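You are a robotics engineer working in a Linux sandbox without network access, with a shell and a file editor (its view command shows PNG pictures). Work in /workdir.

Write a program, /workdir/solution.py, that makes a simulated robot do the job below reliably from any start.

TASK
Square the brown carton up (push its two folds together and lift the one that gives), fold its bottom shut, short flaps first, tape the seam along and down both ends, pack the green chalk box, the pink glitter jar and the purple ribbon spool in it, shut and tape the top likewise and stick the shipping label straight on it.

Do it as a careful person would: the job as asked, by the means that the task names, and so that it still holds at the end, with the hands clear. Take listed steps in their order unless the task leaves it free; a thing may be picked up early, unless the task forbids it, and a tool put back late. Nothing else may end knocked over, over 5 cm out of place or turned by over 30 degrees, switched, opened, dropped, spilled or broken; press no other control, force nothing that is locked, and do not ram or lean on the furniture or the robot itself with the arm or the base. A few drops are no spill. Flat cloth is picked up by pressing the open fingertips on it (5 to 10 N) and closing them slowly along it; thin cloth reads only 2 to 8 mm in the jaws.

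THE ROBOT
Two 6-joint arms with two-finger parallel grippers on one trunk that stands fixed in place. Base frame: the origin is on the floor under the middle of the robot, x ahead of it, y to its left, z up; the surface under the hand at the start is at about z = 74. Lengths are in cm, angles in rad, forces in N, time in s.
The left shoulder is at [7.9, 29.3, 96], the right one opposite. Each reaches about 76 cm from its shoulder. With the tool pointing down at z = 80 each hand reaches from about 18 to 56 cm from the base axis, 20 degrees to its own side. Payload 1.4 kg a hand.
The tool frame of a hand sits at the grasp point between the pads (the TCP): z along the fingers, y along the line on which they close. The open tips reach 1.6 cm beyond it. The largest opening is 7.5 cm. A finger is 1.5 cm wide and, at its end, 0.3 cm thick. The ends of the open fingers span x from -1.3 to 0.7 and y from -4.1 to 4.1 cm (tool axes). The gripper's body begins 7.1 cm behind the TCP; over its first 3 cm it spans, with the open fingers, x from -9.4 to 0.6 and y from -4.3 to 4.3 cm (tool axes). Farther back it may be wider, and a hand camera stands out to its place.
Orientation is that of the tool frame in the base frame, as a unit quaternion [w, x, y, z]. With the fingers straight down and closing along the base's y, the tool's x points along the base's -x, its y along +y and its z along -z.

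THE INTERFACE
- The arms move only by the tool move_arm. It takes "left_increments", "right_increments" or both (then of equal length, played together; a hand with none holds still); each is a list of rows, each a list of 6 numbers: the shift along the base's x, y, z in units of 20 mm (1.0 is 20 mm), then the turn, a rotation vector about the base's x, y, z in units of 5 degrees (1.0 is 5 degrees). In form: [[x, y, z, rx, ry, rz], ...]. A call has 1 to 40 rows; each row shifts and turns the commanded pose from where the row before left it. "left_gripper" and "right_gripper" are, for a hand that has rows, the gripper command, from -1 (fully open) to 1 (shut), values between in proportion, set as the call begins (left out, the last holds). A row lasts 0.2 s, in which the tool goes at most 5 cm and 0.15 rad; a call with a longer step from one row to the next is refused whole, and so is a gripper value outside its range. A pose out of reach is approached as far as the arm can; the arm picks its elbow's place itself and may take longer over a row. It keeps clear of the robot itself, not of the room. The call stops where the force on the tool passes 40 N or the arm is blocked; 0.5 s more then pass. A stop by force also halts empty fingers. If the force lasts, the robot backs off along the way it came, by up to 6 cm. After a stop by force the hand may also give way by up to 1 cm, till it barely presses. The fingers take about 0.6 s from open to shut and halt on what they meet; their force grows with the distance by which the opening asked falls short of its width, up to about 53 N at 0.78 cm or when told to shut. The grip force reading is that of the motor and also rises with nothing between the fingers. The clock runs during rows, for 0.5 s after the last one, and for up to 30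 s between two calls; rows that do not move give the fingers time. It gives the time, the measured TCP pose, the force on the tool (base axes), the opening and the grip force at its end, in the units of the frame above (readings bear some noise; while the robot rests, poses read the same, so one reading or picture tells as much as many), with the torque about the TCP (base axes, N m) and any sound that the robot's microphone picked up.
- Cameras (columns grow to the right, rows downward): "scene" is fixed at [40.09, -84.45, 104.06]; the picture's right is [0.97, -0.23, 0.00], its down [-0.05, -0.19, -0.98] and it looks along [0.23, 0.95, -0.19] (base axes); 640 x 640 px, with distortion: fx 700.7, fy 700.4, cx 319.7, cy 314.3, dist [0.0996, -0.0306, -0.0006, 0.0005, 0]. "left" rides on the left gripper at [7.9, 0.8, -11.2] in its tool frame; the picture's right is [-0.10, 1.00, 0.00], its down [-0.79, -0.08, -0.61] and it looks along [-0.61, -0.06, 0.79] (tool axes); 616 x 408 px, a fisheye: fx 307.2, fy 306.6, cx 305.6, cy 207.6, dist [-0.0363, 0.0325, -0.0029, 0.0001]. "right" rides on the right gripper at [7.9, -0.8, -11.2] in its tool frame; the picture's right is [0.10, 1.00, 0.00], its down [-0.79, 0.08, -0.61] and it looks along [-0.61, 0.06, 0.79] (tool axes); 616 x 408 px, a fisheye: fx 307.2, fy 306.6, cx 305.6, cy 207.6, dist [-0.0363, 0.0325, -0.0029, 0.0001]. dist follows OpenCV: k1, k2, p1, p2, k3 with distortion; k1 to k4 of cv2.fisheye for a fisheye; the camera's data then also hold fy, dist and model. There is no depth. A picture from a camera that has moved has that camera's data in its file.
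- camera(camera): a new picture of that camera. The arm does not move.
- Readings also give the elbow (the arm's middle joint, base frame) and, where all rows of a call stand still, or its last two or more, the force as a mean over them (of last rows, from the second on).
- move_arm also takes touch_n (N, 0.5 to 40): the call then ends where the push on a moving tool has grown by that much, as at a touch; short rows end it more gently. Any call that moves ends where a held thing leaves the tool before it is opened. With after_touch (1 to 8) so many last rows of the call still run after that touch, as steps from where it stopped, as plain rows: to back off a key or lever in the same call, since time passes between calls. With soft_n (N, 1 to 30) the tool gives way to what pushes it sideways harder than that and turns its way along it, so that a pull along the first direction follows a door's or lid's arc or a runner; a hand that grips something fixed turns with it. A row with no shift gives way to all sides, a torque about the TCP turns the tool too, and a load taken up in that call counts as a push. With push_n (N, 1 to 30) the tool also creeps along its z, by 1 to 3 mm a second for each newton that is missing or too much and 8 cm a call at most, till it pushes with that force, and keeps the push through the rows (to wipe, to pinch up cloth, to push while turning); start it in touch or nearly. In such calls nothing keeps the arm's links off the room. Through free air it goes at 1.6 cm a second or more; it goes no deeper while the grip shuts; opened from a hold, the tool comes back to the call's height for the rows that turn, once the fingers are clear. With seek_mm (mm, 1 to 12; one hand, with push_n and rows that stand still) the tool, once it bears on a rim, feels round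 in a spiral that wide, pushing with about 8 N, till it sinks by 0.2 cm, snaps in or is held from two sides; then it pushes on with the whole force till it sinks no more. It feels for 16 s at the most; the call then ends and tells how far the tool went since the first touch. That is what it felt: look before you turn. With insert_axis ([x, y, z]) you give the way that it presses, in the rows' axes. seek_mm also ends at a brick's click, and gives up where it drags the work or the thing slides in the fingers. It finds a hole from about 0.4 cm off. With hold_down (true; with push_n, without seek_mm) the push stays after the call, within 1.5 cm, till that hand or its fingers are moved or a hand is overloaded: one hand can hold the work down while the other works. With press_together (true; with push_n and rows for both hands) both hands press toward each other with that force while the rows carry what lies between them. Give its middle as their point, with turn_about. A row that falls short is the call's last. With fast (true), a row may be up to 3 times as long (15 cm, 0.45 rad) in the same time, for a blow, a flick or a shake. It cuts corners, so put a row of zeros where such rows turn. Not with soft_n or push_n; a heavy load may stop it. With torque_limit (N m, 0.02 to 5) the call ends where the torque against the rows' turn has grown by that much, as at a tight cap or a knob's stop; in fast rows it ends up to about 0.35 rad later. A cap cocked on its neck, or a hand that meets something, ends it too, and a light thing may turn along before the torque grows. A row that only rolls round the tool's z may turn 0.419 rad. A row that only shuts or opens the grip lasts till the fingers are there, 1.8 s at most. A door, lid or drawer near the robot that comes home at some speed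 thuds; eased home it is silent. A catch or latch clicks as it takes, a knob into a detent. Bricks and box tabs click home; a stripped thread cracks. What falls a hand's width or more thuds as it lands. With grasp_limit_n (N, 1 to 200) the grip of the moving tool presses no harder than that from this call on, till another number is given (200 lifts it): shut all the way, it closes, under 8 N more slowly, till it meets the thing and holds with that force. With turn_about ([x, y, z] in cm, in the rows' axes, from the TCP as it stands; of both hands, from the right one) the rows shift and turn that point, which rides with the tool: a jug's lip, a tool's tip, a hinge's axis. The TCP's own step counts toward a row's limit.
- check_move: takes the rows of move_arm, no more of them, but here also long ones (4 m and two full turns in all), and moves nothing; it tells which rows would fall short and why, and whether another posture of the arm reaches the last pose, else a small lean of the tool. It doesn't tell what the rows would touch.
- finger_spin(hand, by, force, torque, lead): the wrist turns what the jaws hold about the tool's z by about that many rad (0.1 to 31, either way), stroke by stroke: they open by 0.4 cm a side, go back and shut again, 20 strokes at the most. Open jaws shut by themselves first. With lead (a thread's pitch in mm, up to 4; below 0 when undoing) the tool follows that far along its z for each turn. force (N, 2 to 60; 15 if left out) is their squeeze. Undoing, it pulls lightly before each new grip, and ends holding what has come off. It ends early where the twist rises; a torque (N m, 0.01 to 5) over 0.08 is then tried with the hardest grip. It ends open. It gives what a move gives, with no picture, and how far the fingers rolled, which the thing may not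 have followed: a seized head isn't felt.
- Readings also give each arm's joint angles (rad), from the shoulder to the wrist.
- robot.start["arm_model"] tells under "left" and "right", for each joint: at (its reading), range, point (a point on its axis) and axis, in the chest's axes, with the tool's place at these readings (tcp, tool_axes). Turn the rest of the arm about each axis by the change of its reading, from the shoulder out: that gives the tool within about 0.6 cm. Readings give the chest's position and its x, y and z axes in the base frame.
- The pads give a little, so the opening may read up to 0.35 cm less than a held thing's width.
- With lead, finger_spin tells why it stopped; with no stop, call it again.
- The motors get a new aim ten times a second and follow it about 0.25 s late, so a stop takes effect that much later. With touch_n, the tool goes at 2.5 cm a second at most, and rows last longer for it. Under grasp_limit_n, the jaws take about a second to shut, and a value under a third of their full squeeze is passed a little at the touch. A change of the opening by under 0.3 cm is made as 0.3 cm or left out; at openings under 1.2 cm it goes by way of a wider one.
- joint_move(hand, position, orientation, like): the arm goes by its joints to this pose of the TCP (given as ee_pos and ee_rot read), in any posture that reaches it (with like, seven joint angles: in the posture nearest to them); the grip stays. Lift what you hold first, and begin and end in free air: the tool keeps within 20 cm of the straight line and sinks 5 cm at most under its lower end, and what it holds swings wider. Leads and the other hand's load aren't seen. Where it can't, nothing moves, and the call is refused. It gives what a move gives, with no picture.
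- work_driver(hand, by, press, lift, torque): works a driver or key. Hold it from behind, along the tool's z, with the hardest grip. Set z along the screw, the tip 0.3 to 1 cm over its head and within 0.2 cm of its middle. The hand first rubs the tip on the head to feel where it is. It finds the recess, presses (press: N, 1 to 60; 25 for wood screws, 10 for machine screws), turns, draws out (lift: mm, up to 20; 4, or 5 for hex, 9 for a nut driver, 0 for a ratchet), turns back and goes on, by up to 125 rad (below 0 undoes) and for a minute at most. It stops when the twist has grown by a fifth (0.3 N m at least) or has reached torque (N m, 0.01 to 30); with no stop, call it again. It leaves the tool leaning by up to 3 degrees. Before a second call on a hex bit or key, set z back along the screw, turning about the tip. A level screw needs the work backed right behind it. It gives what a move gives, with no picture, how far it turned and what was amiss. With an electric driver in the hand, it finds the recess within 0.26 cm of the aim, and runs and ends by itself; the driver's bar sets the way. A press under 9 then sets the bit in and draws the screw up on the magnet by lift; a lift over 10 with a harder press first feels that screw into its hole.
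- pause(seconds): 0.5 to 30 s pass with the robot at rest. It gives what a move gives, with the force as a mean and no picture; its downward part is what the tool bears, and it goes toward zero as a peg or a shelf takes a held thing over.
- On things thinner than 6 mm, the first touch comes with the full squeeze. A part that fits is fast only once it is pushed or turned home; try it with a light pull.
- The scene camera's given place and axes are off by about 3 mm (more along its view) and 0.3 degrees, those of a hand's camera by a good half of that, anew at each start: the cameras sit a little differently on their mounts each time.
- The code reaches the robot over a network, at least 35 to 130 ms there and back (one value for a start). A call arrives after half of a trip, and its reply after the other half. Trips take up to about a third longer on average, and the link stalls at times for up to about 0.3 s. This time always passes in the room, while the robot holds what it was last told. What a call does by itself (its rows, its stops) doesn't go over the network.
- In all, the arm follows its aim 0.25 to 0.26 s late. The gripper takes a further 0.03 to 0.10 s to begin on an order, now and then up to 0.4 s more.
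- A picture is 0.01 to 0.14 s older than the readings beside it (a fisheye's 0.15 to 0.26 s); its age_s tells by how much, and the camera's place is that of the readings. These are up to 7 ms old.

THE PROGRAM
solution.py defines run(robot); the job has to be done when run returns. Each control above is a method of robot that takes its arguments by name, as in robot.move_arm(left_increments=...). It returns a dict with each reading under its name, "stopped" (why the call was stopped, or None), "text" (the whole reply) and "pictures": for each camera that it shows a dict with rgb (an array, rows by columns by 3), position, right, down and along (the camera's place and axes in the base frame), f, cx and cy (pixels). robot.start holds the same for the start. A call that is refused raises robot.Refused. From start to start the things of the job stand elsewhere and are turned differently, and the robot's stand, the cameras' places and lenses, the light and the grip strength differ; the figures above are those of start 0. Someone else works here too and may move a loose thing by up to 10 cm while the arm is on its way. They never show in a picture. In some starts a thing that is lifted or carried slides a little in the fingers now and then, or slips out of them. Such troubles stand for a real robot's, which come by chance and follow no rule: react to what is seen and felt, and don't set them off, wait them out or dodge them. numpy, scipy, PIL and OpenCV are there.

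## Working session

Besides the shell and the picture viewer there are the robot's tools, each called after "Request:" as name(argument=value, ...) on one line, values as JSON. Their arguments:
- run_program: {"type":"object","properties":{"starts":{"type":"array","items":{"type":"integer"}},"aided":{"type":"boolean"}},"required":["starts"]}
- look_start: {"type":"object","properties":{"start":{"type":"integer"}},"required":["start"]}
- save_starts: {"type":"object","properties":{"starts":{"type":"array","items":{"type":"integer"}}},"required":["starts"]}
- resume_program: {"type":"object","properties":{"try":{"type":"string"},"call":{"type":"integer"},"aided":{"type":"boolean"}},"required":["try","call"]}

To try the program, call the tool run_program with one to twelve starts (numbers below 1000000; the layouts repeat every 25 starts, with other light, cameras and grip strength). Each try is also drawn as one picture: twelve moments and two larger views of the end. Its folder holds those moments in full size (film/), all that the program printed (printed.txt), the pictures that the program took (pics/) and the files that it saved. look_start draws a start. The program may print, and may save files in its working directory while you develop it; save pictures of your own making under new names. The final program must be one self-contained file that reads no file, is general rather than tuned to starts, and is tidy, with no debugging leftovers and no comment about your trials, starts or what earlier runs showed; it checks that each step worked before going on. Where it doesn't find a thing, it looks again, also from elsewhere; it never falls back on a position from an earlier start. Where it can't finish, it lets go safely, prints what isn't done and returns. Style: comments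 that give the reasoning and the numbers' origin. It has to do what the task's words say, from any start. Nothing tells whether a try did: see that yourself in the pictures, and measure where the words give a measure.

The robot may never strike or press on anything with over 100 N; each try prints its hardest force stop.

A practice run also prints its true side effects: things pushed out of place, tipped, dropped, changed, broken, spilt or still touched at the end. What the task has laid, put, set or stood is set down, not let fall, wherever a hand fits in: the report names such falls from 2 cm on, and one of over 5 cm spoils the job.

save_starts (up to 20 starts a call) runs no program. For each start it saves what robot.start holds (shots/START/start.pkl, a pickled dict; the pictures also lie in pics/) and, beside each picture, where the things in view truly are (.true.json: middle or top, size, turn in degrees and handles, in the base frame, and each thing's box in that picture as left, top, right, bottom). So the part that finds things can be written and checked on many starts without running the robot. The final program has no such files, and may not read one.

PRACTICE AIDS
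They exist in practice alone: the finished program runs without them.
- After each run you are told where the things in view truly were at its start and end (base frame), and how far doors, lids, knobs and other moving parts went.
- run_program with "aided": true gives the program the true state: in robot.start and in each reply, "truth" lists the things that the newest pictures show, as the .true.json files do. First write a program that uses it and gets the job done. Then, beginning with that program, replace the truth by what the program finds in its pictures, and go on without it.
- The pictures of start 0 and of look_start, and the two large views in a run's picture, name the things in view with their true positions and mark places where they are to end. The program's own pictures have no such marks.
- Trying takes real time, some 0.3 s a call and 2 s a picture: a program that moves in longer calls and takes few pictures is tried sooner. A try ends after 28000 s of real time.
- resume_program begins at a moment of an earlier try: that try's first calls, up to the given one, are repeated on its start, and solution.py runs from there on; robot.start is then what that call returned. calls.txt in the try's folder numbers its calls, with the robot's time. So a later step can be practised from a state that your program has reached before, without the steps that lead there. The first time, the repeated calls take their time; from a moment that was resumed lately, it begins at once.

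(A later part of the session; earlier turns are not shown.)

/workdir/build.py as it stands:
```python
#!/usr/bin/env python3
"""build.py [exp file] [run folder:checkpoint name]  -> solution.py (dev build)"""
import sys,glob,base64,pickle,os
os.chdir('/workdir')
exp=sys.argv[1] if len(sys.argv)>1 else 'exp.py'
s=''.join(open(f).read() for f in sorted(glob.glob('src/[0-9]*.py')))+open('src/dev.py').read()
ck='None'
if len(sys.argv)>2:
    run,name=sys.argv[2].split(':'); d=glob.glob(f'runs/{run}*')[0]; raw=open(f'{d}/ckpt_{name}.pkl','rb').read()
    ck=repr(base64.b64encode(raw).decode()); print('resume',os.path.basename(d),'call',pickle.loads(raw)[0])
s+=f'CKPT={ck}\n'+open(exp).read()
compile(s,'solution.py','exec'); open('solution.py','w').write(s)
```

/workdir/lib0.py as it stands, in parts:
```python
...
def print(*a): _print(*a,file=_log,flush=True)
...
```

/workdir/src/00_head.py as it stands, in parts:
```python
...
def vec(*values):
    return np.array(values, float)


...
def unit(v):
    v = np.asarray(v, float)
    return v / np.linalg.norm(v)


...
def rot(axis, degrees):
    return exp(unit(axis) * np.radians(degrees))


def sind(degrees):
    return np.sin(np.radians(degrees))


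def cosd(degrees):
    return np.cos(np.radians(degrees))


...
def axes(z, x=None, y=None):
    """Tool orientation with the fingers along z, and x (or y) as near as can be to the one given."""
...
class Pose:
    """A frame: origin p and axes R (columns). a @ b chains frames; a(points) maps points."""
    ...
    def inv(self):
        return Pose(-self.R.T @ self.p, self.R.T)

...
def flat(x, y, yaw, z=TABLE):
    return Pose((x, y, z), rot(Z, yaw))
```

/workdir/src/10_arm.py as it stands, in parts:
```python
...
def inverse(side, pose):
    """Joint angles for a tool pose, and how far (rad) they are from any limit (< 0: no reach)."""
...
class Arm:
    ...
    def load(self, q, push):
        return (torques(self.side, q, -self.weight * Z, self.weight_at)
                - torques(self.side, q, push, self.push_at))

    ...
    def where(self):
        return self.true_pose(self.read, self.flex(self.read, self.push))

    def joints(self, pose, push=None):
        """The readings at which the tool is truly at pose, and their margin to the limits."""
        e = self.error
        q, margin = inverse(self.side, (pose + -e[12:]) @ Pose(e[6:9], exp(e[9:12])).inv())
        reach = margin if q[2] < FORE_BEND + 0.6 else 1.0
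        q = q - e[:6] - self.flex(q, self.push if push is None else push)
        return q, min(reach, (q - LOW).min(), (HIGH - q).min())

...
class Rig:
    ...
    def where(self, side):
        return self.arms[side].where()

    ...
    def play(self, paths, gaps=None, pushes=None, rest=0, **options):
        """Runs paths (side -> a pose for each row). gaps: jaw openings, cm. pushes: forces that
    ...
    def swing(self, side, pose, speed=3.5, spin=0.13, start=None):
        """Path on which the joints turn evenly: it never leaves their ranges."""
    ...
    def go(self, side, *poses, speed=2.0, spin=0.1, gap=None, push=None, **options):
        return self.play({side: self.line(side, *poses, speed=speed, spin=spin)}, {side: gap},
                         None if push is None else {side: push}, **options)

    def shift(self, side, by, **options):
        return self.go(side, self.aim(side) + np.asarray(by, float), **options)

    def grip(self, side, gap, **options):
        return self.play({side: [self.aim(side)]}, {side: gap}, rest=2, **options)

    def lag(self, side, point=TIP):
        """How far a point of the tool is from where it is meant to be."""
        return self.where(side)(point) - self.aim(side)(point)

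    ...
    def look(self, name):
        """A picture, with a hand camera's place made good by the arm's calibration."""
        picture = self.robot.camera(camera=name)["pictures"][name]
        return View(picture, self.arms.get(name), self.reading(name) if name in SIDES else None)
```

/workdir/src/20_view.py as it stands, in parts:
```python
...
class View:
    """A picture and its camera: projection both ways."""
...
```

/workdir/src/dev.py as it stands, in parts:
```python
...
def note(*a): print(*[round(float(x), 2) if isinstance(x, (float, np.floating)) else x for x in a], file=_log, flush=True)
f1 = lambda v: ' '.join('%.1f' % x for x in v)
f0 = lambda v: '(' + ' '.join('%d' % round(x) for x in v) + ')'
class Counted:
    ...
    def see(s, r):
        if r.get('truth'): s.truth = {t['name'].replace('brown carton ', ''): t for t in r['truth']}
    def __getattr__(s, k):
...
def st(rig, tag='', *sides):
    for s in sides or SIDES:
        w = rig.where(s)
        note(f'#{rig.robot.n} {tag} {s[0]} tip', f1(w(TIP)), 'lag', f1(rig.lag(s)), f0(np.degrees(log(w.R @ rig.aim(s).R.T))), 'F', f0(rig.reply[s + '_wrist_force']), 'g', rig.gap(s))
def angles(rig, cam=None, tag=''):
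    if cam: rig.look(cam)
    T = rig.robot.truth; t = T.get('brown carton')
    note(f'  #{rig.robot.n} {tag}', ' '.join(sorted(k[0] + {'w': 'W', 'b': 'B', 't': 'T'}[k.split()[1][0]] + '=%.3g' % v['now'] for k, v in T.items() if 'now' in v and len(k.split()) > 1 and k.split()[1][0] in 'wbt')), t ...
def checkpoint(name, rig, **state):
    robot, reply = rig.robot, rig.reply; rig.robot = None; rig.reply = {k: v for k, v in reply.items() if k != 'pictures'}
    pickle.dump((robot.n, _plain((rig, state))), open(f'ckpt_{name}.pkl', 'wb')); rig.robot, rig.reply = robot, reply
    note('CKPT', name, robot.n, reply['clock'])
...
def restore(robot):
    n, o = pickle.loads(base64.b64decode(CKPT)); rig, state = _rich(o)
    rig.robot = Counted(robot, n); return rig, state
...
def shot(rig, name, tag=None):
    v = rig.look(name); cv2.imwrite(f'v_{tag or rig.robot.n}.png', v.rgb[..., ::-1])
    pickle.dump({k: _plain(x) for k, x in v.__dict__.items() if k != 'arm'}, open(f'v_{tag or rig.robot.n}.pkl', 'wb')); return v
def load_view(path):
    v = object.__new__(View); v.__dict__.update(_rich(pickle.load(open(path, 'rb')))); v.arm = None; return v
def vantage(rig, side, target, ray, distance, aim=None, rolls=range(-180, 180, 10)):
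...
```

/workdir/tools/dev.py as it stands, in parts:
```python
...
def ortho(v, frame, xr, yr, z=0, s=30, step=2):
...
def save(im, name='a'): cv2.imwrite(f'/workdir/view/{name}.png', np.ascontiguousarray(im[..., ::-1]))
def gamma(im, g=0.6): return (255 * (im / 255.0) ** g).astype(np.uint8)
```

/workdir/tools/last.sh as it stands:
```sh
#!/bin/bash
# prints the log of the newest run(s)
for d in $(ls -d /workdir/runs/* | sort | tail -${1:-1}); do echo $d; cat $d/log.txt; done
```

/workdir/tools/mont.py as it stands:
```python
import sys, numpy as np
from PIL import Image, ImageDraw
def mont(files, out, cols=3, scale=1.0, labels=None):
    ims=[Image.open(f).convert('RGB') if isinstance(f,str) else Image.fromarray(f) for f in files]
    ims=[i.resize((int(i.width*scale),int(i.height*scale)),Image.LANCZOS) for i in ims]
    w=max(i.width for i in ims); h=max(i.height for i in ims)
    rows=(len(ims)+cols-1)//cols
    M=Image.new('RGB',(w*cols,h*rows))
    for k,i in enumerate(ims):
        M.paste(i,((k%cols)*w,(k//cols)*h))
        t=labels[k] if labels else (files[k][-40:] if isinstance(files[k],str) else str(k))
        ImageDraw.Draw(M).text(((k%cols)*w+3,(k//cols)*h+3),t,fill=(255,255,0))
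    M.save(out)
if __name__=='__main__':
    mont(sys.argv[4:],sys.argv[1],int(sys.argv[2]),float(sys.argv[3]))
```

View /workdir/view/a.png

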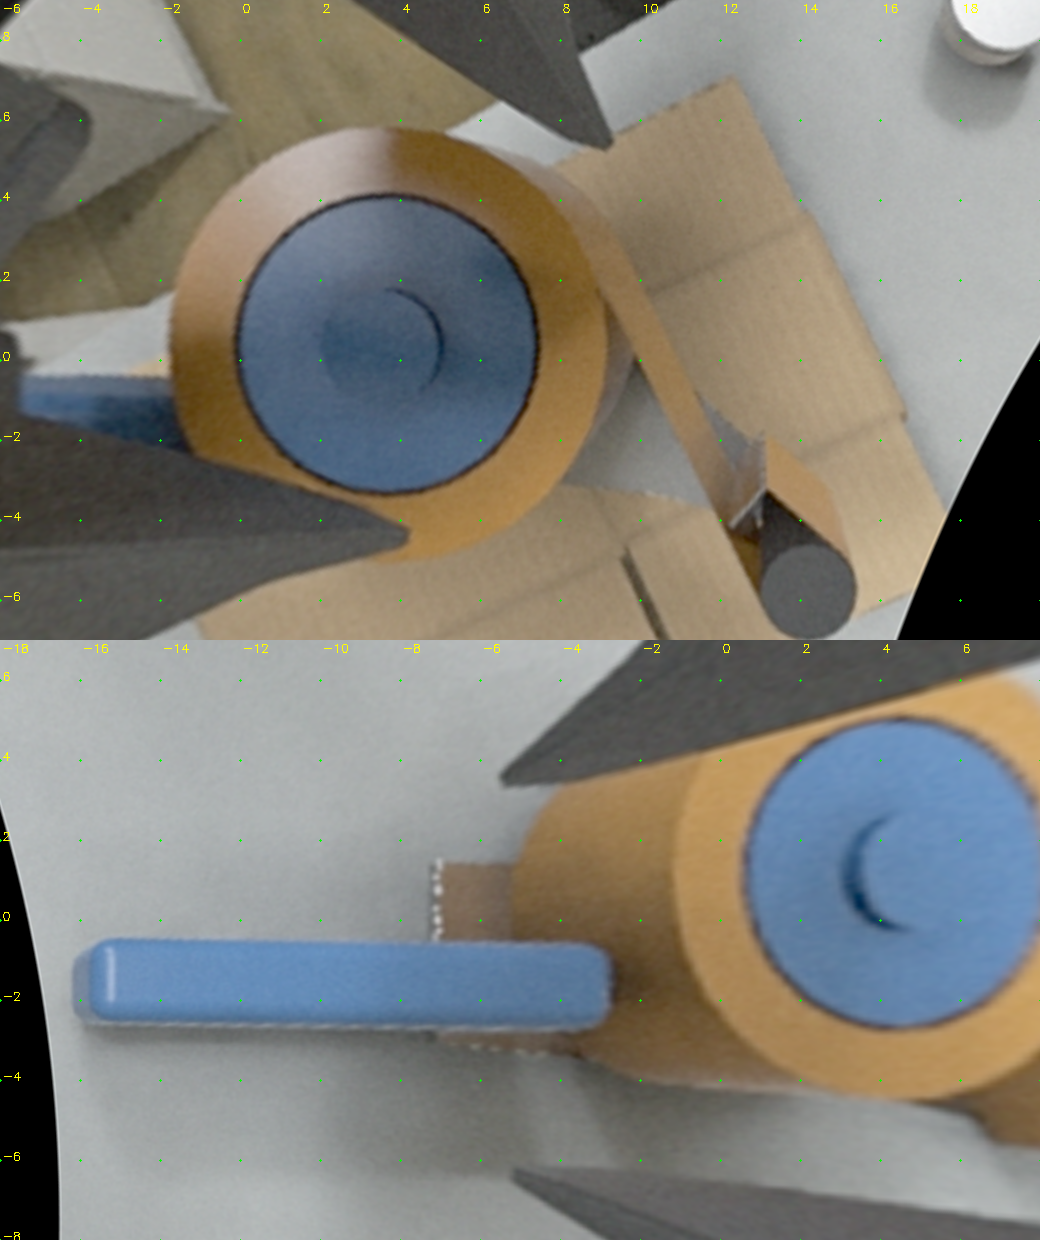

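```bash
cd /workdir
cat > /tmp/s.py <<'EOF'
exec(open('/workdir/tools/dev.py').read())
def gun(p,T,phi):
    # T travel dir (horizontal); D=-Z has heading phi in gun frame, T has phi-90
    D=-Z; a=D*cosd(phi)+T*sind(phi); b=D*sind(phi)-T*cosd(phi)
    return Pose(p,np.column_stack([a,b,np.cross(a,b)]))
def grasp(d,flip):
    z=vec(sind(d),0,-cosd(d))
    return Pose((-18.5 if flip and d<=0 else -22,4.15,-0.3),axes(z,y=-Y if flip else Y))
res=[]
for flip in (0,1):
  for d in ((0,15,30,45,55) if not flip else (-30,-15,0,15)):
    g=grasp(d,flip)
    for h in range(-180,180,15):
      T=vec(cosd(h),sind(h),0)
      best=(-9,)
      for x in range(36,57,4):
        for y in range(-28,17,4):
          m=9
          for top in (84.4,91.5):
            for s,z,phi in ((-11.2,-4,-15),(-11.2,1.2,-25),(0,1.2,-40),(11.2,1.2,-60),(11.2,-4,-60),(11.2,-4,-25)):
              p=gun(vec(x,y,top+z)+s*T,T,phi)@g
              m=min(m,inverse('right',p)[1])
              if m<best[0]: break
          if m>best[0]: best=(m,x,y)
      if best[0]>-0.05: res.append((flip,d,h,round(best[0],2),best[1:]))
for r in res: print(r)
EOF
python3 /tmp/s.py | sed 's/np.float64//' | awk '{printf "%s  ", $0; if (NR%3==0) print ""}'
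```

```text
(0, 15, -180, (-0.04), (44, -16))  (0, 30, -180, (-0.0), (44, -16))  (1, -30, 120, (-0.04), (56, 12))  
(1, -30, 135, (0.14), (56, 16))  (1, -30, 150, (0.0), (56, 16))  (1, -15, 90, (0.0), (56, -8))  
(1, -15, 105, (0.12), (56, 0))  (1, -15, 120, (0.27), (56, 8))  (1, -15, 135, (0.45), (56, 16))  
(1, -15, 150, (0.3), (56, 16))  (1, -15, 165, (0.07), (52, 16))  (1, 0, -180, (0.08), (44, 16))  
(1, 0, 45, (0.12), (44, -28))  (1, 0, 60, (0.29), (48, -28))  (1, 0, 75, (0.48), (56, -28))  
(1, 0, 90, (0.5), (56, -24))  (1, 0, 105, (0.56), (56, -8))  (1, 0, 120, (0.65), (56, 0))  
(1, 0, 135, (0.67), (52, 12))  (1, 0, 150, (0.53), (52, 16))  (1, 0, 165, (0.28), (48, 16))  
(1, 15, -180, (0.47), (36, 16))  (1, 15, -165, (0.07), (36, 12))  (1, 15, 75, (0.2), (44, -28))  
(1, 15, 90, (0.51), (56, -28))  (1, 15, 105, (0.69), (56, -28))  (1, 15, 120, (0.72), (56, -16))  
(1, 15, 135, (0.76), (52, 0))  (1, 15, 150, (0.77), (44, 12))  (1, 15, 165, (0.69), (36, 16))  
```

```bash
cd /workdir && cat > /tmp/m.py <<'EOF'
exec(open('/workdir/tools/dev.py').read())
ims=[]
s=2.6
def P(p): return (int((60-p[1])*s),int((100-p[0])*s))
for k in range(25):
    st_=pickle.load(open(f'/workdir/shots/{k}/start.pkl','rb'))
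    v=View(st_['pictures']['scene'])
    F=Pose((0,0,74),rot(Z,-90))  # x right = -Y, y up = +X
    im=ortho(v,F,(-60,90),(0,100),0,s=s,step=0).copy()
    T={}
    for c in ('scene','left','right'):
        d=json.load(open(f'/workdir/shots/{k}/pics/000_{c}.true.json'))
        for t in (d if isinstance(d,list) else d['things']): T[t['name']]=t
    for n,t in T.items():
        if 'size' in t and 'centre' in t:
            sz=t['size']; c=vec(*t['centre']); R=rot(Z,t['yaw'])
            if n=='brown carton': sz=[34,24.2]; c=c+R@vec(7,0,0)
            pts=np.array([P(c+R@vec(a*sz[0]/2,b*sz[1]/2,0)) for a,b in ((1,1),(1,-1),(-1,-1),(-1,1))])
            cv2.polylines(im,[pts],True,(255,0,0) if 'gun' in n else (0,255,0) if 'carton' in n else (0,255,255))
            if 'gun' in n: print(k,t['centre'][:2],t['yaw'],end=' | ')
            if n=='brown carton': cv2.circle(im,P(c+R@vec(17,0,0)),3,(0,255,0),-1)
    for y in (30,-30): cv2.circle(im,P((6,y)),4,(255,255,255),-1)
    cv2.circle(im,P((44,0)),2,(255,0,255),-1)
    cv2.putText(im,str(k),(3,15),0,0.6,(255,255,0),2); ims.append(im)
save(np.vstack([np.hstack(ims[i:i+5]) for i in range(0,25,5)]))
EOF
python3 /tmp/m.py
```

```text
1 [57.7, -40.3] 12.0 | 21 [55.7, -48.4] 7.0 | 
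```

View /workdir/view/a.png

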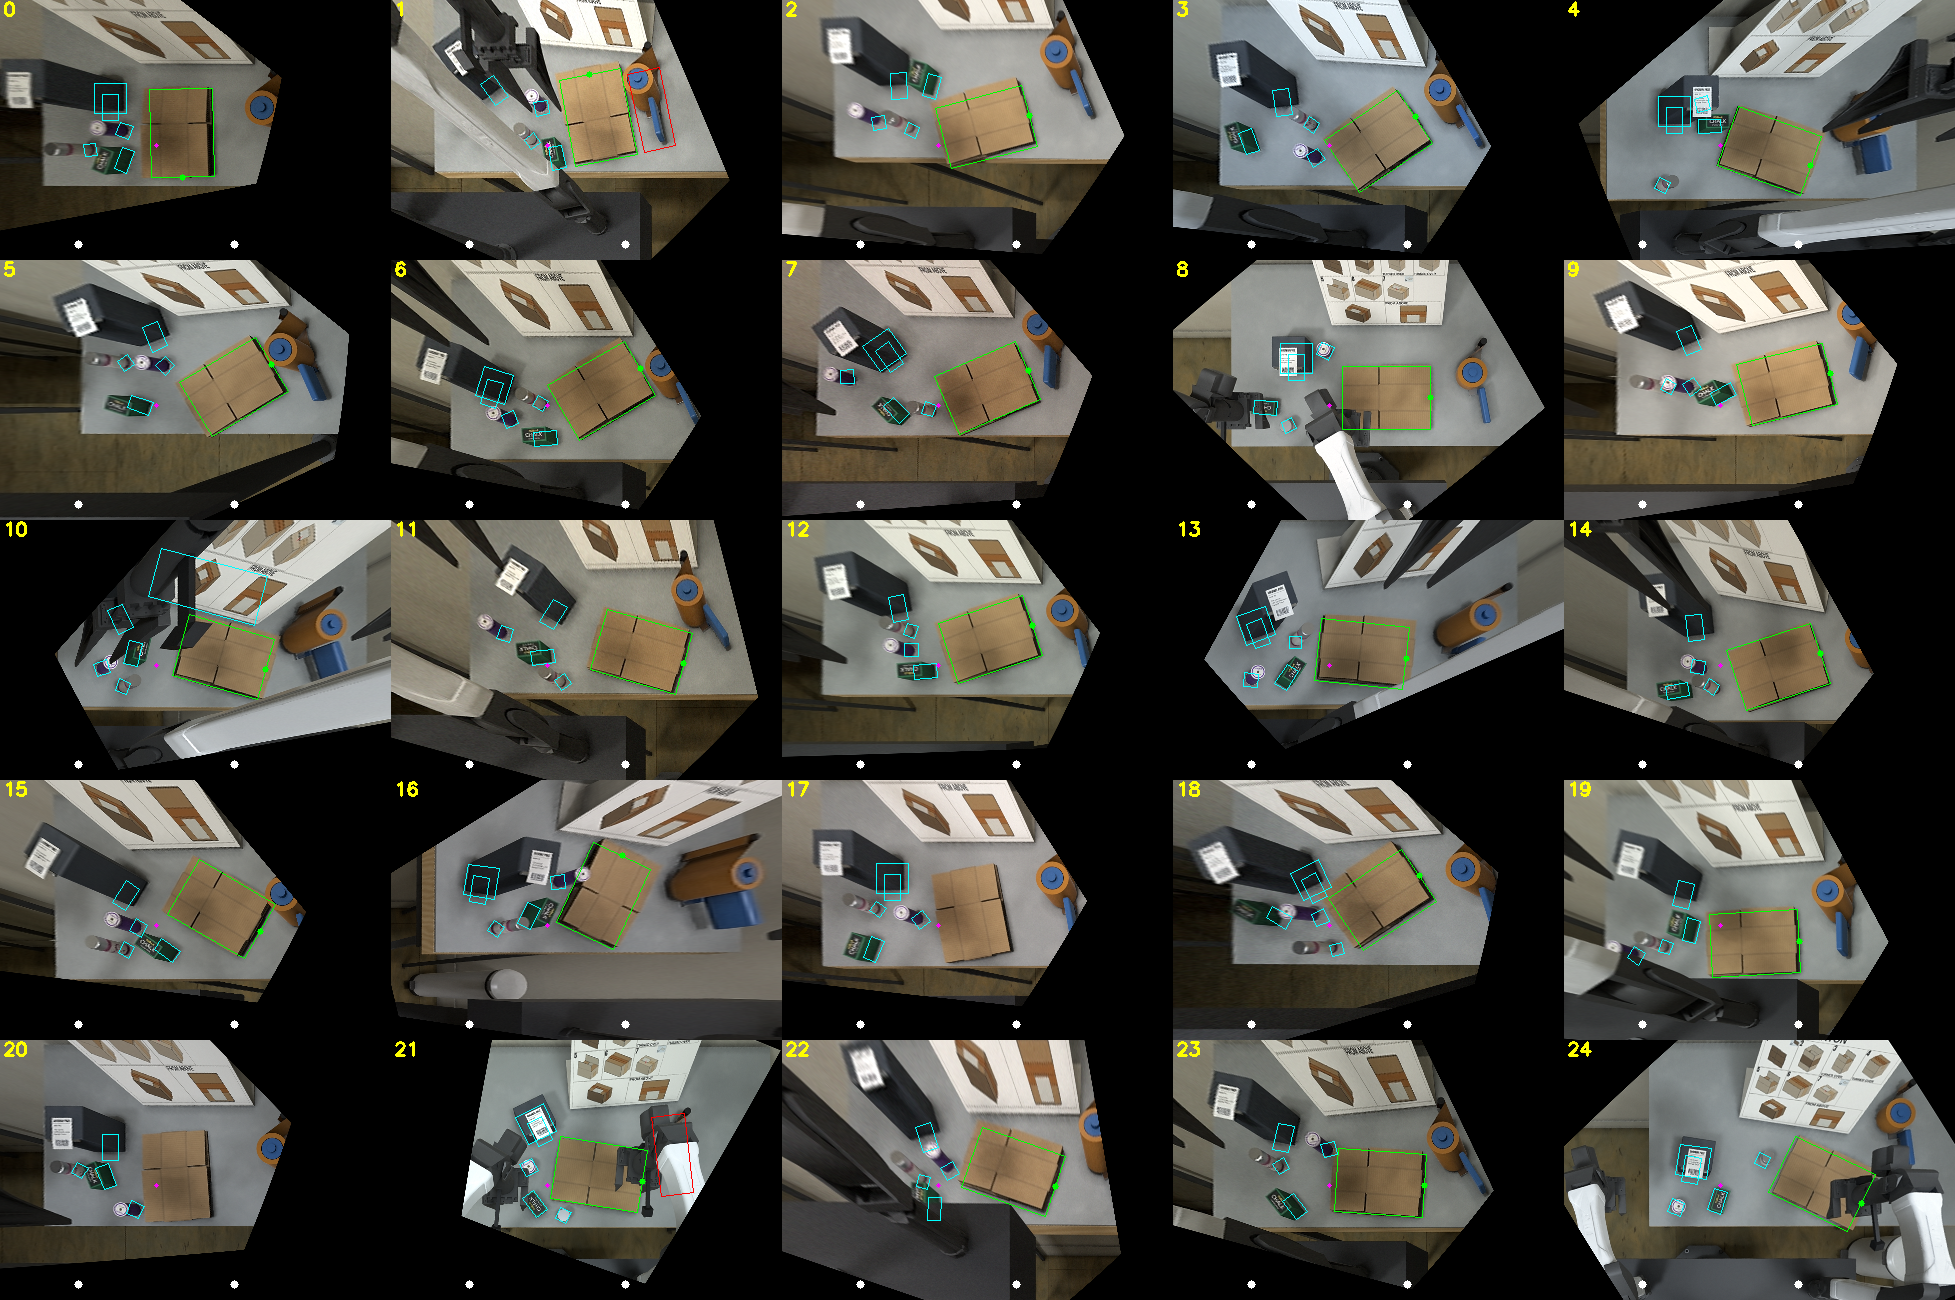

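```bash
cd /workdir
cat > exp.py <<'EOF'
def gun(p,T,phi):
    D=-Z; a=D*cosd(phi)+T*sind(phi); b=D*sind(phi)-T*cosd(phi)
    return Pose(p,np.column_stack([a,b,np.cross(a,b)]))
def grasp(a,d,flip): return Pose((a,4.15,-0.4),axes(vec(sind(d),0,-cosd(d)),y=-Y if flip else Y))
def lying(x,y,yaw): return flat(x,y,yaw,76.9)@Pose((14.2,-5.8,0))
def gt(rig):
    t=rig.robot.truth.get('blue tape gun'); note('   gun',t and (t['centre'],t['yaw'],t['tilt']),[ (k,v) for k,v in rig.robot.truth.items() if 'tape' in k and 'gun' not in k])
def hold(rig,g,w=3.5):
    a=rig.arms['right']; a.weight=w; a.weight_at=g.inv()(vec(-12,5,0))
def run(robot):
    rig,S=restore(robot); r='right'; arm=rig.arms[r]
    G=lying(51.9+0.9,-55.1-0.4,10); g=grasp(-23,10,0)
    rig.play({r:rig.swing(r,G@g+10*Z)},{r:6}); rig.go(r,G@g,speed=1); rig.grip(r,0); hold(rig,g)
    G2=lying(44,-52,60)
    rig.go(r,G@g+3*Z,G2@g+3*Z,speed=1.5); st(rig,'moved',r); rig.go(r,G2@g,speed=0.7); hold(rig,g,0); rig.grip(r,6); rig.shift(r,8*Z)
    g=grasp(-19,15,1); note(arm.joints(G2@g))
    rig.play({r:rig.swing(r,G2@g+8*Z)},rest=2); shot(rig,r); rig.look('scene'); gt(rig)
    rig.go(r,G2@g,speed=1); st(rig,'at',r); rig.grip(r,0); hold(rig,g); st(rig,'grip',r); shot(rig,r)
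    rig.shift(r,(0,0,15),speed=1.5); st(rig,'lift',r)
    T=vec(cosd(135),sind(135),0); p0=vec(50,-22,76.4)
    rig.play({r:rig.swing(r,gun(p0+12*Z,T,-25)@g)},rest=2); st(rig,'over',r); note(np.round(arm.read-arm.joints(arm.aim)[0],4),arm.joints(arm.aim))
    q=vantage(rig,'left',p0+T*6+2*Z,vec(-0.2,-1,-0.45),30,aim=unit((-0.35,0,1))); rig.play({'left':rig.swing('left',q)},rest=2); shot(rig,'left'); rig.look('scene'); gt(rig)
    checkpoint('gun',rig,g=g)
    arm.push_at=g.inv()(vec(0,0,0)); RP=arm.push_at
    def s(tag): note(f'#{rig.robot.n}',tag,f1(rig.where(r)(RP)),'lag',f1(rig.lag(r,RP)),'F',f0(rig.reply['right_wrist_force'])); gt(rig)
    rig.go(r,gun(p0+2*Z,T,-25)@g,speed=1); s('near'); rig.go(r,gun(p0-1*Z,T,-25)@g,speed=0.4); s('touch'); shot(rig,'left')
    rig.go(r,gun(p0,T,-25)@g,speed=0.3,push=-6*Z); s('press'); shot(rig,'left')
    rig.go(r,gun(p0+6*T,T,-25)@g,speed=0.6); s('draw'); shot(rig,'left'); angles(rig)
    rig.go(r,gun(p0+12*T,T,-25)@g,speed=0.6); s('draw'); shot(rig,'left'); angles(rig)
    checkpoint('drawn',rig,g=g)
    rig.go(r,gun(p0+12*T,T,-25)@g,speed=0.6,push=(0,0,0))
    rig.go(r,gun(p0+14*T+3*Z,T,-25)@g,speed=0.6); s('up'); shot(rig,'left'); angles(rig)
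    rig.go(r,gun(p0+16*T+8*Z,T,-25)@g,speed=0.6); s('up'); shot(rig,'left'); angles(rig); shot(rig,'scene')
EOF
./build.py exp.py 016:moved
```

```text
resume 016_start8 call 47
```

Request:
resume_program(try="016_start8", call=47, aided=true)

```text
start 8: the program ran to its end; ended at 135 s after 33 calls; force stops 0; side effects: prize tape gun is still touched; picture: runs/022_start8/film.png
truly, at the start (base frame, cm): brown carton middle [47.0, -15.0, 74.2], turned -90.0 degrees; green chalk box middle [43.2, 24.5, 75.2], turned 86.0 degrees; brown carton inside top [42.5, -15.0, 81.3], turned -90.0 degrees; pink glitter jar middle [36.2, 15.4, 75.8], turned -156.0 degrees; purple ribbon spool middle [64.9, 1.5, 75.4], turned -24.0 degrees; shipping label middle [58.8, 12.5, 81.5], turned -90.0 degrees; brown carton left bottom flap middle [38.8, -12.0, 74.8], turned to 0.0 degrees (shut 90.0, open 0.0); brown carton front bottom flap middle [38.4, -15.0, 74.2], turned to 0.0 degrees (shut 90.0, open 0.0); brown carton left wall middle [47.0, -12.0, 74.8], turned to 2.0 degrees (shut 90.0, open 0.0); brown carton back bottom flap middle [38.4, -29.0, 75.1], turned to 0.0 degrees (shut 90.0, open 0.0); brown carton back wall middle [47.0, -29.0, 75.1], turned to 178.0 degrees (shut 90.0, open 0.0); brown carton left top flap middle [55.2, -12.0, 74.8], turned to 0.0 degrees (shut 90.0, open 0.0); label feeder middle [62.1, 12.5, 77.7], turned -90.0 degrees; brown carton front top flap middle [55.6, -15.0, 74.2], turned to 0.0 degrees (shut 90.0, open 0.0); brown carton back top flap middle [55.6, -29.0, 75.1], turned to 0.0 degrees (shut 90.0, open 0.0)
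truly, at the end (base frame, cm): brown carton middle [44.5, -6.1, 74.2], turned -93.0 degrees; green chalk box middle [43.2, 24.5, 75.2], turned 86.0 degrees; brown carton inside top [40.0, -5.9, 81.3], turned -93.0 degrees; pink glitter jar middle [36.2, 15.4, 75.8], turned -156.0 degrees; purple ribbon spool middle [64.9, 1.5, 75.4], turned -24.0 degrees; shipping label middle [58.8, 12.5, 81.5], turned -90.0 degrees; blue tape gun middle [36.9, -9.8, 99.7], turned -45.0 degrees; brown carton left wall middle [44.6, -3.1, 74.8], turned to 2.0 degrees (shut 90.0, open 0.0); brown carton left top flap middle [52.9, -3.5, 74.8], turned to 0.0 degrees (shut 90.0, open 0.0); brown carton front top flap middle [53.1, -6.5, 74.2], turned to 0.0 degrees (shut 90.0, open 0.0); brown carton left bottom flap middle [36.4, -2.7, 74.8], turned to 0.0 degrees (shut 90.0, open 0.0); brown carton front bottom flap middle [35.9, -5.6, 74.2], turned to 0.1 degrees (shut 90.0, open 0.0); brown carton back wall middle [43.7, -20.1, 75.1], turned to 178.0 degrees (shut 90.0, open 0.0); brown carton back top flap middle [52.4, -20.5, 75.0], turned to 0.4 degrees (shut 90.0, open 0.0); brown carton back bottom flap middle [35.1, -19.6, 75.1], turned to 0.0 degrees (shut 90.0, open 0.0); label feeder middle [62.1, 12.5, 77.7], turned -90.0 degrees
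truly, parts that move: brown carton left bottom flap turns from 90 (shut) to 0 (open) degrees: 0 at the start, 0 to 0 on the way, 0 at the end; brown carton front bottom flap turns from 90 (shut) to 0 (open) degrees: 0 at the start, 0 to 0.1 on the way, 0.1 at the end; brown carton left wall turns from 90 (shut) to 0 (open) degrees: 2 at the start, 2 to 2 on the way, 2 at the end; brown carton back bottom flap turns from 90 (shut) to 0 (open) degrees: 0 at the start, 0 to 0 on the way, 0 at the end; brown carton back wall turns from 90 (shut) to 0 (open) degrees: 178 at the start, 178 to 178 on the way, 178 at the end; brown carton left top flap turns from 90 (shut) to 0 (open) degrees: 0 at the start, 0 to 0 on the way, 0 at the end; brown carton front top flap turns from 90 (shut) to 0 (open) degrees: 0 at the start, 0 to 0 on the way, 0 at the end; brown carton back top flap turns from 90 (shut) to 0 (open) degrees: 0 at the start, 0 to 0.4 on the way, 0.4 at the end
```

```bash
cd /workdir && tools/last.sh| sed 's/[a-z][BTW]=[-0-9.]* //g'; ls runs/022_start8/*.png
```

```text
/workdir/runs/022_start8
#51 moved r tip 40.9 -59.9 77.4 lag -0.3 0.2 -0.6 (0 1 0) F (9 -7 -5) g 2.18
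(array([-0.81,  1.05,  1.17,  1.03,  1.27,  1.2 ]), np.float64(0.5047047976611148))
   gun ([43.2, -52.0, 76.9], 61.0, 0) []
#58 at r tip 43.1 -56.7 75.0 lag -0.1 0.0 0.1 (0 0 0) F (-2 2 3) g 5.98
#59 grip r tip 43.0 -56.8 74.8 lag -0.1 -0.0 -0.1 (0 0 0) F (0 0 3) g 2.18
#61 lift r tip 43.7 -57.3 89.2 lag 0.5 -0.6 -0.7 (-1 -1 0) F (-2 3 -5) g 2.18
#62 over r tip 48.2 -17.7 106.5 lag -0.3 0.0 -0.6 (0 1 0) F (3 0 -3) g 2.18
[-0.    0.    0.    0.02 -0.01  0.  ] (array([ 0.11, -0.21,  2.22, -0.15,  0.99, -0.68]), np.float64(0.8375968419156541))
   gun ([48.5, -20.9, 103.8], -43.0, 90) []
CKPT gun 65 117.2
#66 near 49.1 -21.9 77.4 lag -0.9 0.1 -1.0 F (1 0 0)
   gun ([48.3, -20.9, 93.3], -44.0, 90) []
#67 touch 49.7 -21.8 75.3 lag -0.3 0.2 -0.1 F (-1 0 -1)
   gun ([48.6, -20.8, 91.2], -41.0, 91) []
#69 press 49.0 -21.8 75.6 lag -1.0 0.2 -0.8 F (3 0 0)
   gun ([48.2, -20.8, 91.2], -45.0, 89) []
#71 draw 45.2 -18.4 75.7 lag -0.5 -0.6 -0.7 F (4 0 1)
   gun ([44.1, -17.3, 91.3], -46.0, 90) []
  #72  ([44.5, -6.1, 74.5], -93.0, 2)
#73 draw 40.8 -14.0 75.8 lag -0.7 -0.5 -0.6 F (4 -1 0)
   gun ([39.7, -12.9, 91.4], -46.0, 89) []
  #74  ([44.5, -6.1, 74.2], -93.0, 0)
CKPT drawn 74 129.1
#76 up 39.4 -12.5 78.7 lag -0.7 -0.4 -0.7 F (1 0 -7)
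   gun ([38.3, -11.2, 94.7], -44.0, 90) []
  #77  ([44.5, -6.1, 74.2], -93.0, 0)
#78 up 38.0 -11.1 83.7 lag -0.7 -0.4 -0.7 F (1 0 -10)
   gun ([36.9, -9.8, 99.7], -45.0, 90) []
  #79  ([44.5, -6.1, 74.2], -93.0, 0)
runs/022_start8/film.png
runs/022_start8/v_56.png
runs/022_start8/v_60.png
runs/022_start8/v_64.png
runs/022_start8/v_68.png
runs/022_start8/v_70.png
runs/022_start8/v_72.png
runs/022_start8/v_74.png
runs/022_start8/v_77.png
runs/022_start8/v_79.png
runs/022_start8/v_80.png
```

```bash
cd /workdir/runs/022_start8 && python3 ../../tools/mont.py ../../view/a.png 3 1 v_64.png v_68.png v_70.png v_72.png v_74.png v_79.png
```

```text
(no output)
```

View /workdir/view/a.png

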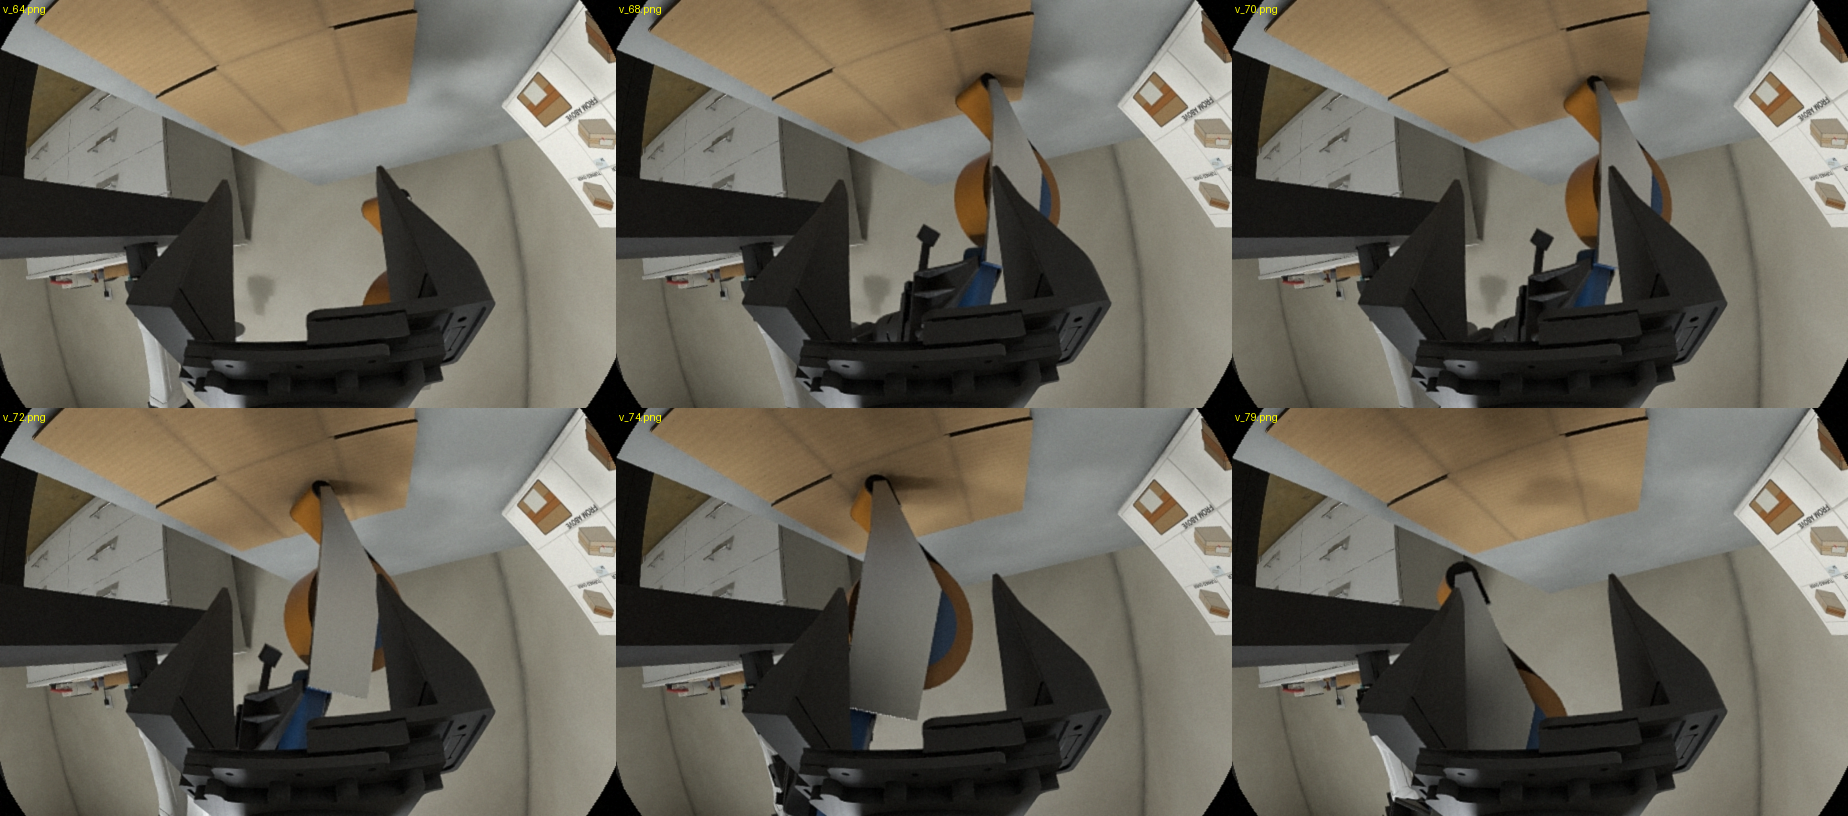

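```bash
cd /workdir
python3 - <<'EOF'
s=open('exp.py').read()
i=s.index("def run(robot)")
s=s[:i]+'''def run(robot):
    rig,S=restore(robot); r='right'; arm=rig.arms[r]; g=S['g']+(0,-0.75,0)
    T=vec(cosd(135),sind(135),0); p0=vec(47,-22,76.4)
    arm.push_at=g.inv()(vec(0,0,0)); RP=arm.push_at
    rig.look('scene')
    def s(tag): note(f'#{rig.robot.n}',tag,f1(rig.where(r)(RP)),'lag',f1(rig.lag(r,RP)),'F',f0(rig.reply['right_wrist_force'])); gt(rig)
    for phi,F in ((-30,15),(-60,10),(10,10)):
        rig.go(r,gun(p0+3*Z,T,phi)@g,speed=1.5); rig.go(r,gun(p0-1*Z,T,phi)@g,speed=0.4); s('touch')
        rig.go(r,gun(p0,T,phi)@g,speed=0.3,push=-F*Z,rest=5); s('press')
        rig.go(r,gun(p0+8*T,T,phi)@g,speed=0.4); s('draw'); shot(rig,'left')
        rig.go(r,gun(p0+8*T,T,phi)@g,speed=0.6,push=(0,0,0))
        rig.go(r,gun(p0+10*T+4*Z,T,phi)@g,speed=0.6); s('up'); shot(rig,'left')
'''
open('exp.py','w').write(s)
EOF
./build.py exp.py 022:gun
```

```text
resume 022_start8 call 65
```

Request:
resume_program(try="022_start8", call=65, aided=true)

```text
start 8: the program ran to its end; ended at 168 s after 25 calls; force stops 0; side effects: prize tape gun is still touched; picture: runs/023_start8/film.png
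truly, at the start (base frame, cm): brown carton middle [47.0, -15.0, 74.2], turned -90.0 degrees; green chalk box middle [43.2, 24.5, 75.2], turned 86.0 degrees; brown carton inside top [42.5, -15.0, 81.3], turned -90.0 degrees; pink glitter jar middle [36.2, 15.4, 75.8], turned -156.0 degrees; purple ribbon spool middle [64.9, 1.5, 75.4], turned -24.0 degrees; shipping label middle [58.8, 12.5, 81.5], turned -90.0 degrees; brown carton left bottom flap middle [38.8, -12.0, 74.8], turned to 0.0 degrees (shut 90.0, open 0.0); brown carton front bottom flap middle [38.4, -15.0, 74.2], turned to 0.0 degrees (shut 90.0, open 0.0); brown carton left wall middle [47.0, -12.0, 74.8], turned to 2.0 degrees (shut 90.0, open 0.0); brown carton back bottom flap middle [38.4, -29.0, 75.1], turned to 0.0 degrees (shut 90.0, open 0.0); brown carton back wall middle [47.0, -29.0, 75.1], turned to 178.0 degrees (shut 90.0, open 0.0); brown carton left top flap middle [55.2, -12.0, 74.8], turned to 0.0 degrees (shut 90.0, open 0.0); label feeder middle [62.1, 12.5, 77.7], turned -90.0 degrees; brown carton front top flap middle [55.6, -15.0, 74.2], turned to 0.0 degrees (shut 90.0, open 0.0); brown carton back top flap middle [55.6, -29.0, 75.1], turned to 0.0 degrees (shut 90.0, open 0.0)
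truly, at the end (base frame, cm): brown carton middle [44.5, -6.1, 74.2], turned -93.0 degrees; green chalk box middle [43.2, 24.5, 75.2], turned 86.0 degrees; brown carton inside top [40.0, -5.9, 81.3], turned -93.0 degrees; pink glitter jar middle [36.2, 15.4, 75.8], turned -156.0 degrees; purple ribbon spool middle [64.9, 1.5, 75.4], turned -24.0 degrees; shipping label middle [58.8, 12.5, 81.5], turned -90.0 degrees; blue tape gun middle [43.7, -20.1, 93.1], turned 161.0 degrees; brown carton left wall middle [44.6, -3.1, 74.8], turned to 2.0 degrees (shut 90.0, open 0.0); brown carton left top flap middle [52.9, -3.5, 74.8], turned to -0.0 degrees (shut 90.0, open 0.0); brown carton front top flap middle [53.1, -6.5, 74.2], turned to 0.0 degrees (shut 90.0, open 0.0); brown carton left bottom flap middle [36.4, -2.6, 74.8], turned to -0.0 degrees (shut 90.0, open 0.0); brown carton front bottom flap middle [35.9, -5.6, 74.2], turned to 0.1 degrees (shut 90.0, open 0.0); brown carton back wall middle [43.7, -20.1, 75.1], turned to 178.0 degrees (shut 90.0, open 0.0); brown carton back top flap middle [52.4, -20.5, 75.1], turned to 0.0 degrees (shut 90.0, open 0.0); brown carton back bottom flap middle [35.1, -19.6, 75.1], turned to 0.0 degrees (shut 90.0, open 0.0); label feeder middle [62.1, 12.5, 77.7], turned -90.0 degrees
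truly, parts that move: brown carton left bottom flap turns from 90 (shut) to 0 (open) degrees: 0 at the start, 0 to 0 on the way, -0 at the end; brown carton front bottom flap turns from 90 (shut) to 0 (open) degrees: 0 at the start, 0 to 0.1 on the way, 0.1 at the end; brown carton left wall turns from 90 (shut) to 0 (open) degrees: 2 at the start, 2 to 2 on the way, 2 at the end; brown carton back bottom flap turns from 90 (shut) to 0 (open) degrees: 0 at the start, 0 to 0 on the way, 0 at the end; brown carton back wall turns from 90 (shut) to 0 (open) degrees: 178 at the start, 178 to 178 on the way, 178 at the end; brown carton left top flap turns from 90 (shut) to 0 (open) degrees: 0 at the start, 0 to 0 on the way, -0 at the end; brown carton front top flap turns from 90 (shut) to 0 (open) degrees: 0 at the start, 0 to 0 on the way, 0 at the end; brown carton back top flap turns from 90 (shut) to 0 (open) degrees: 0 at the start, 0 to 0 on the way, 0 at the end
```

```bash
cd /workdir && tools/last.sh| sed 's/[a-z][BTW]=[-0-9.]* //g'; cd runs/023_start8 && python3 ../../tools/mont.py ../../view/a.png 3 1 v_*.png
```

```text
/workdir/runs/023_start8
#68 touch 47.1 -21.9 75.5 lag 0.1 0.1 0.1 F (0 0 0)
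   gun ([44.3, -19.5, 91.0], -41.0, 92) []
  STOP 69 stopped in row 13 (right hand): the arm was blocked; the commanded pose is now the measured one
#69 press 47.5 -21.9 76.9 lag 0.0 0.0 0.0 F (0 0 1)
   gun ([44.1, -19.7, 91.1], -45.0, 90) []
  STOP 70 stopped in row 24 (right hand): the arm was blocked; the commanded pose is now the measured one
#70 draw 42.2 -17.1 76.9 lag 0.0 0.0 0.0 F (0 0 0)
   gun ([38.7, -14.8, 91.1], -46.0, 90) []
#73 up 38.6 -15.1 79.2 lag -1.4 -0.2 -1.2 F (1 1 -9)
   gun ([36.4, -12.5, 94.8], -45.0, 89) []
  !! margin 75 right -0.31 [ 0.72  0.6   2.96 -1.84  1.7  -1.12]
#76 touch 45.7 -27.2 74.7 lag -1.3 -5.2 -0.7 F (2 2 14)
   gun ([38.6, -16.1, 84.6], -52.0, 73) []
  !! margin 76 right -0.29 [ 0.72  0.58  2.97 -1.82  1.7  -1.12]
#77 press 44.8 -26.7 74.5 lag -2.2 -4.7 -1.9 F (4 3 13)
   gun ([38.1, -16.4, 85.4], -55.0, 74) []
  !! margin 77 right -0.21 [ 0.76  0.51  2.98 -1.74  1.73 -1.1 ]
#78 draw 39.5 -20.3 74.6 lag -1.9 -4.0 -1.8 F (2 -3 3)
   gun ([32.5, -11.3, 86.1], -55.0, 77) []
  !! margin 79 right -0.13 [ 1.11  0.49  2.93 -1.67  2.09 -1.05]
  !! margin 80 right -0.1 [ 1.12  0.44  2.93 -1.63  2.1  -1.06]
#81 up 39.1 -14.8 79.6 lag -0.9 0.1 -0.8 F (1 -4 -2)
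   gun ([31.0, -7.6, 91.9], -49.0, 87) []
#84 touch 46.2 -21.6 75.7 lag -0.8 0.4 0.3 F (0 0 0)
   gun ([51.1, -27.0, 89.2], 155.0, 87) []
#85 press 46.1 -21.9 75.9 lag -0.9 0.1 -0.5 F (3 1 4)
   gun ([51.0, -27.2, 89.1], 158.0, 86) []
#86 draw 41.9 -17.0 76.1 lag 0.6 -0.7 -0.3 F (4 -3 6)
   gun ([46.1, -22.2, 89.6], 160.0, 86) []
#89 up 38.6 -14.9 79.6 lag -1.3 0.1 -0.8 F (1 0 -8)
   gun ([43.7, -20.1, 93.1], 161.0, 85) []
```

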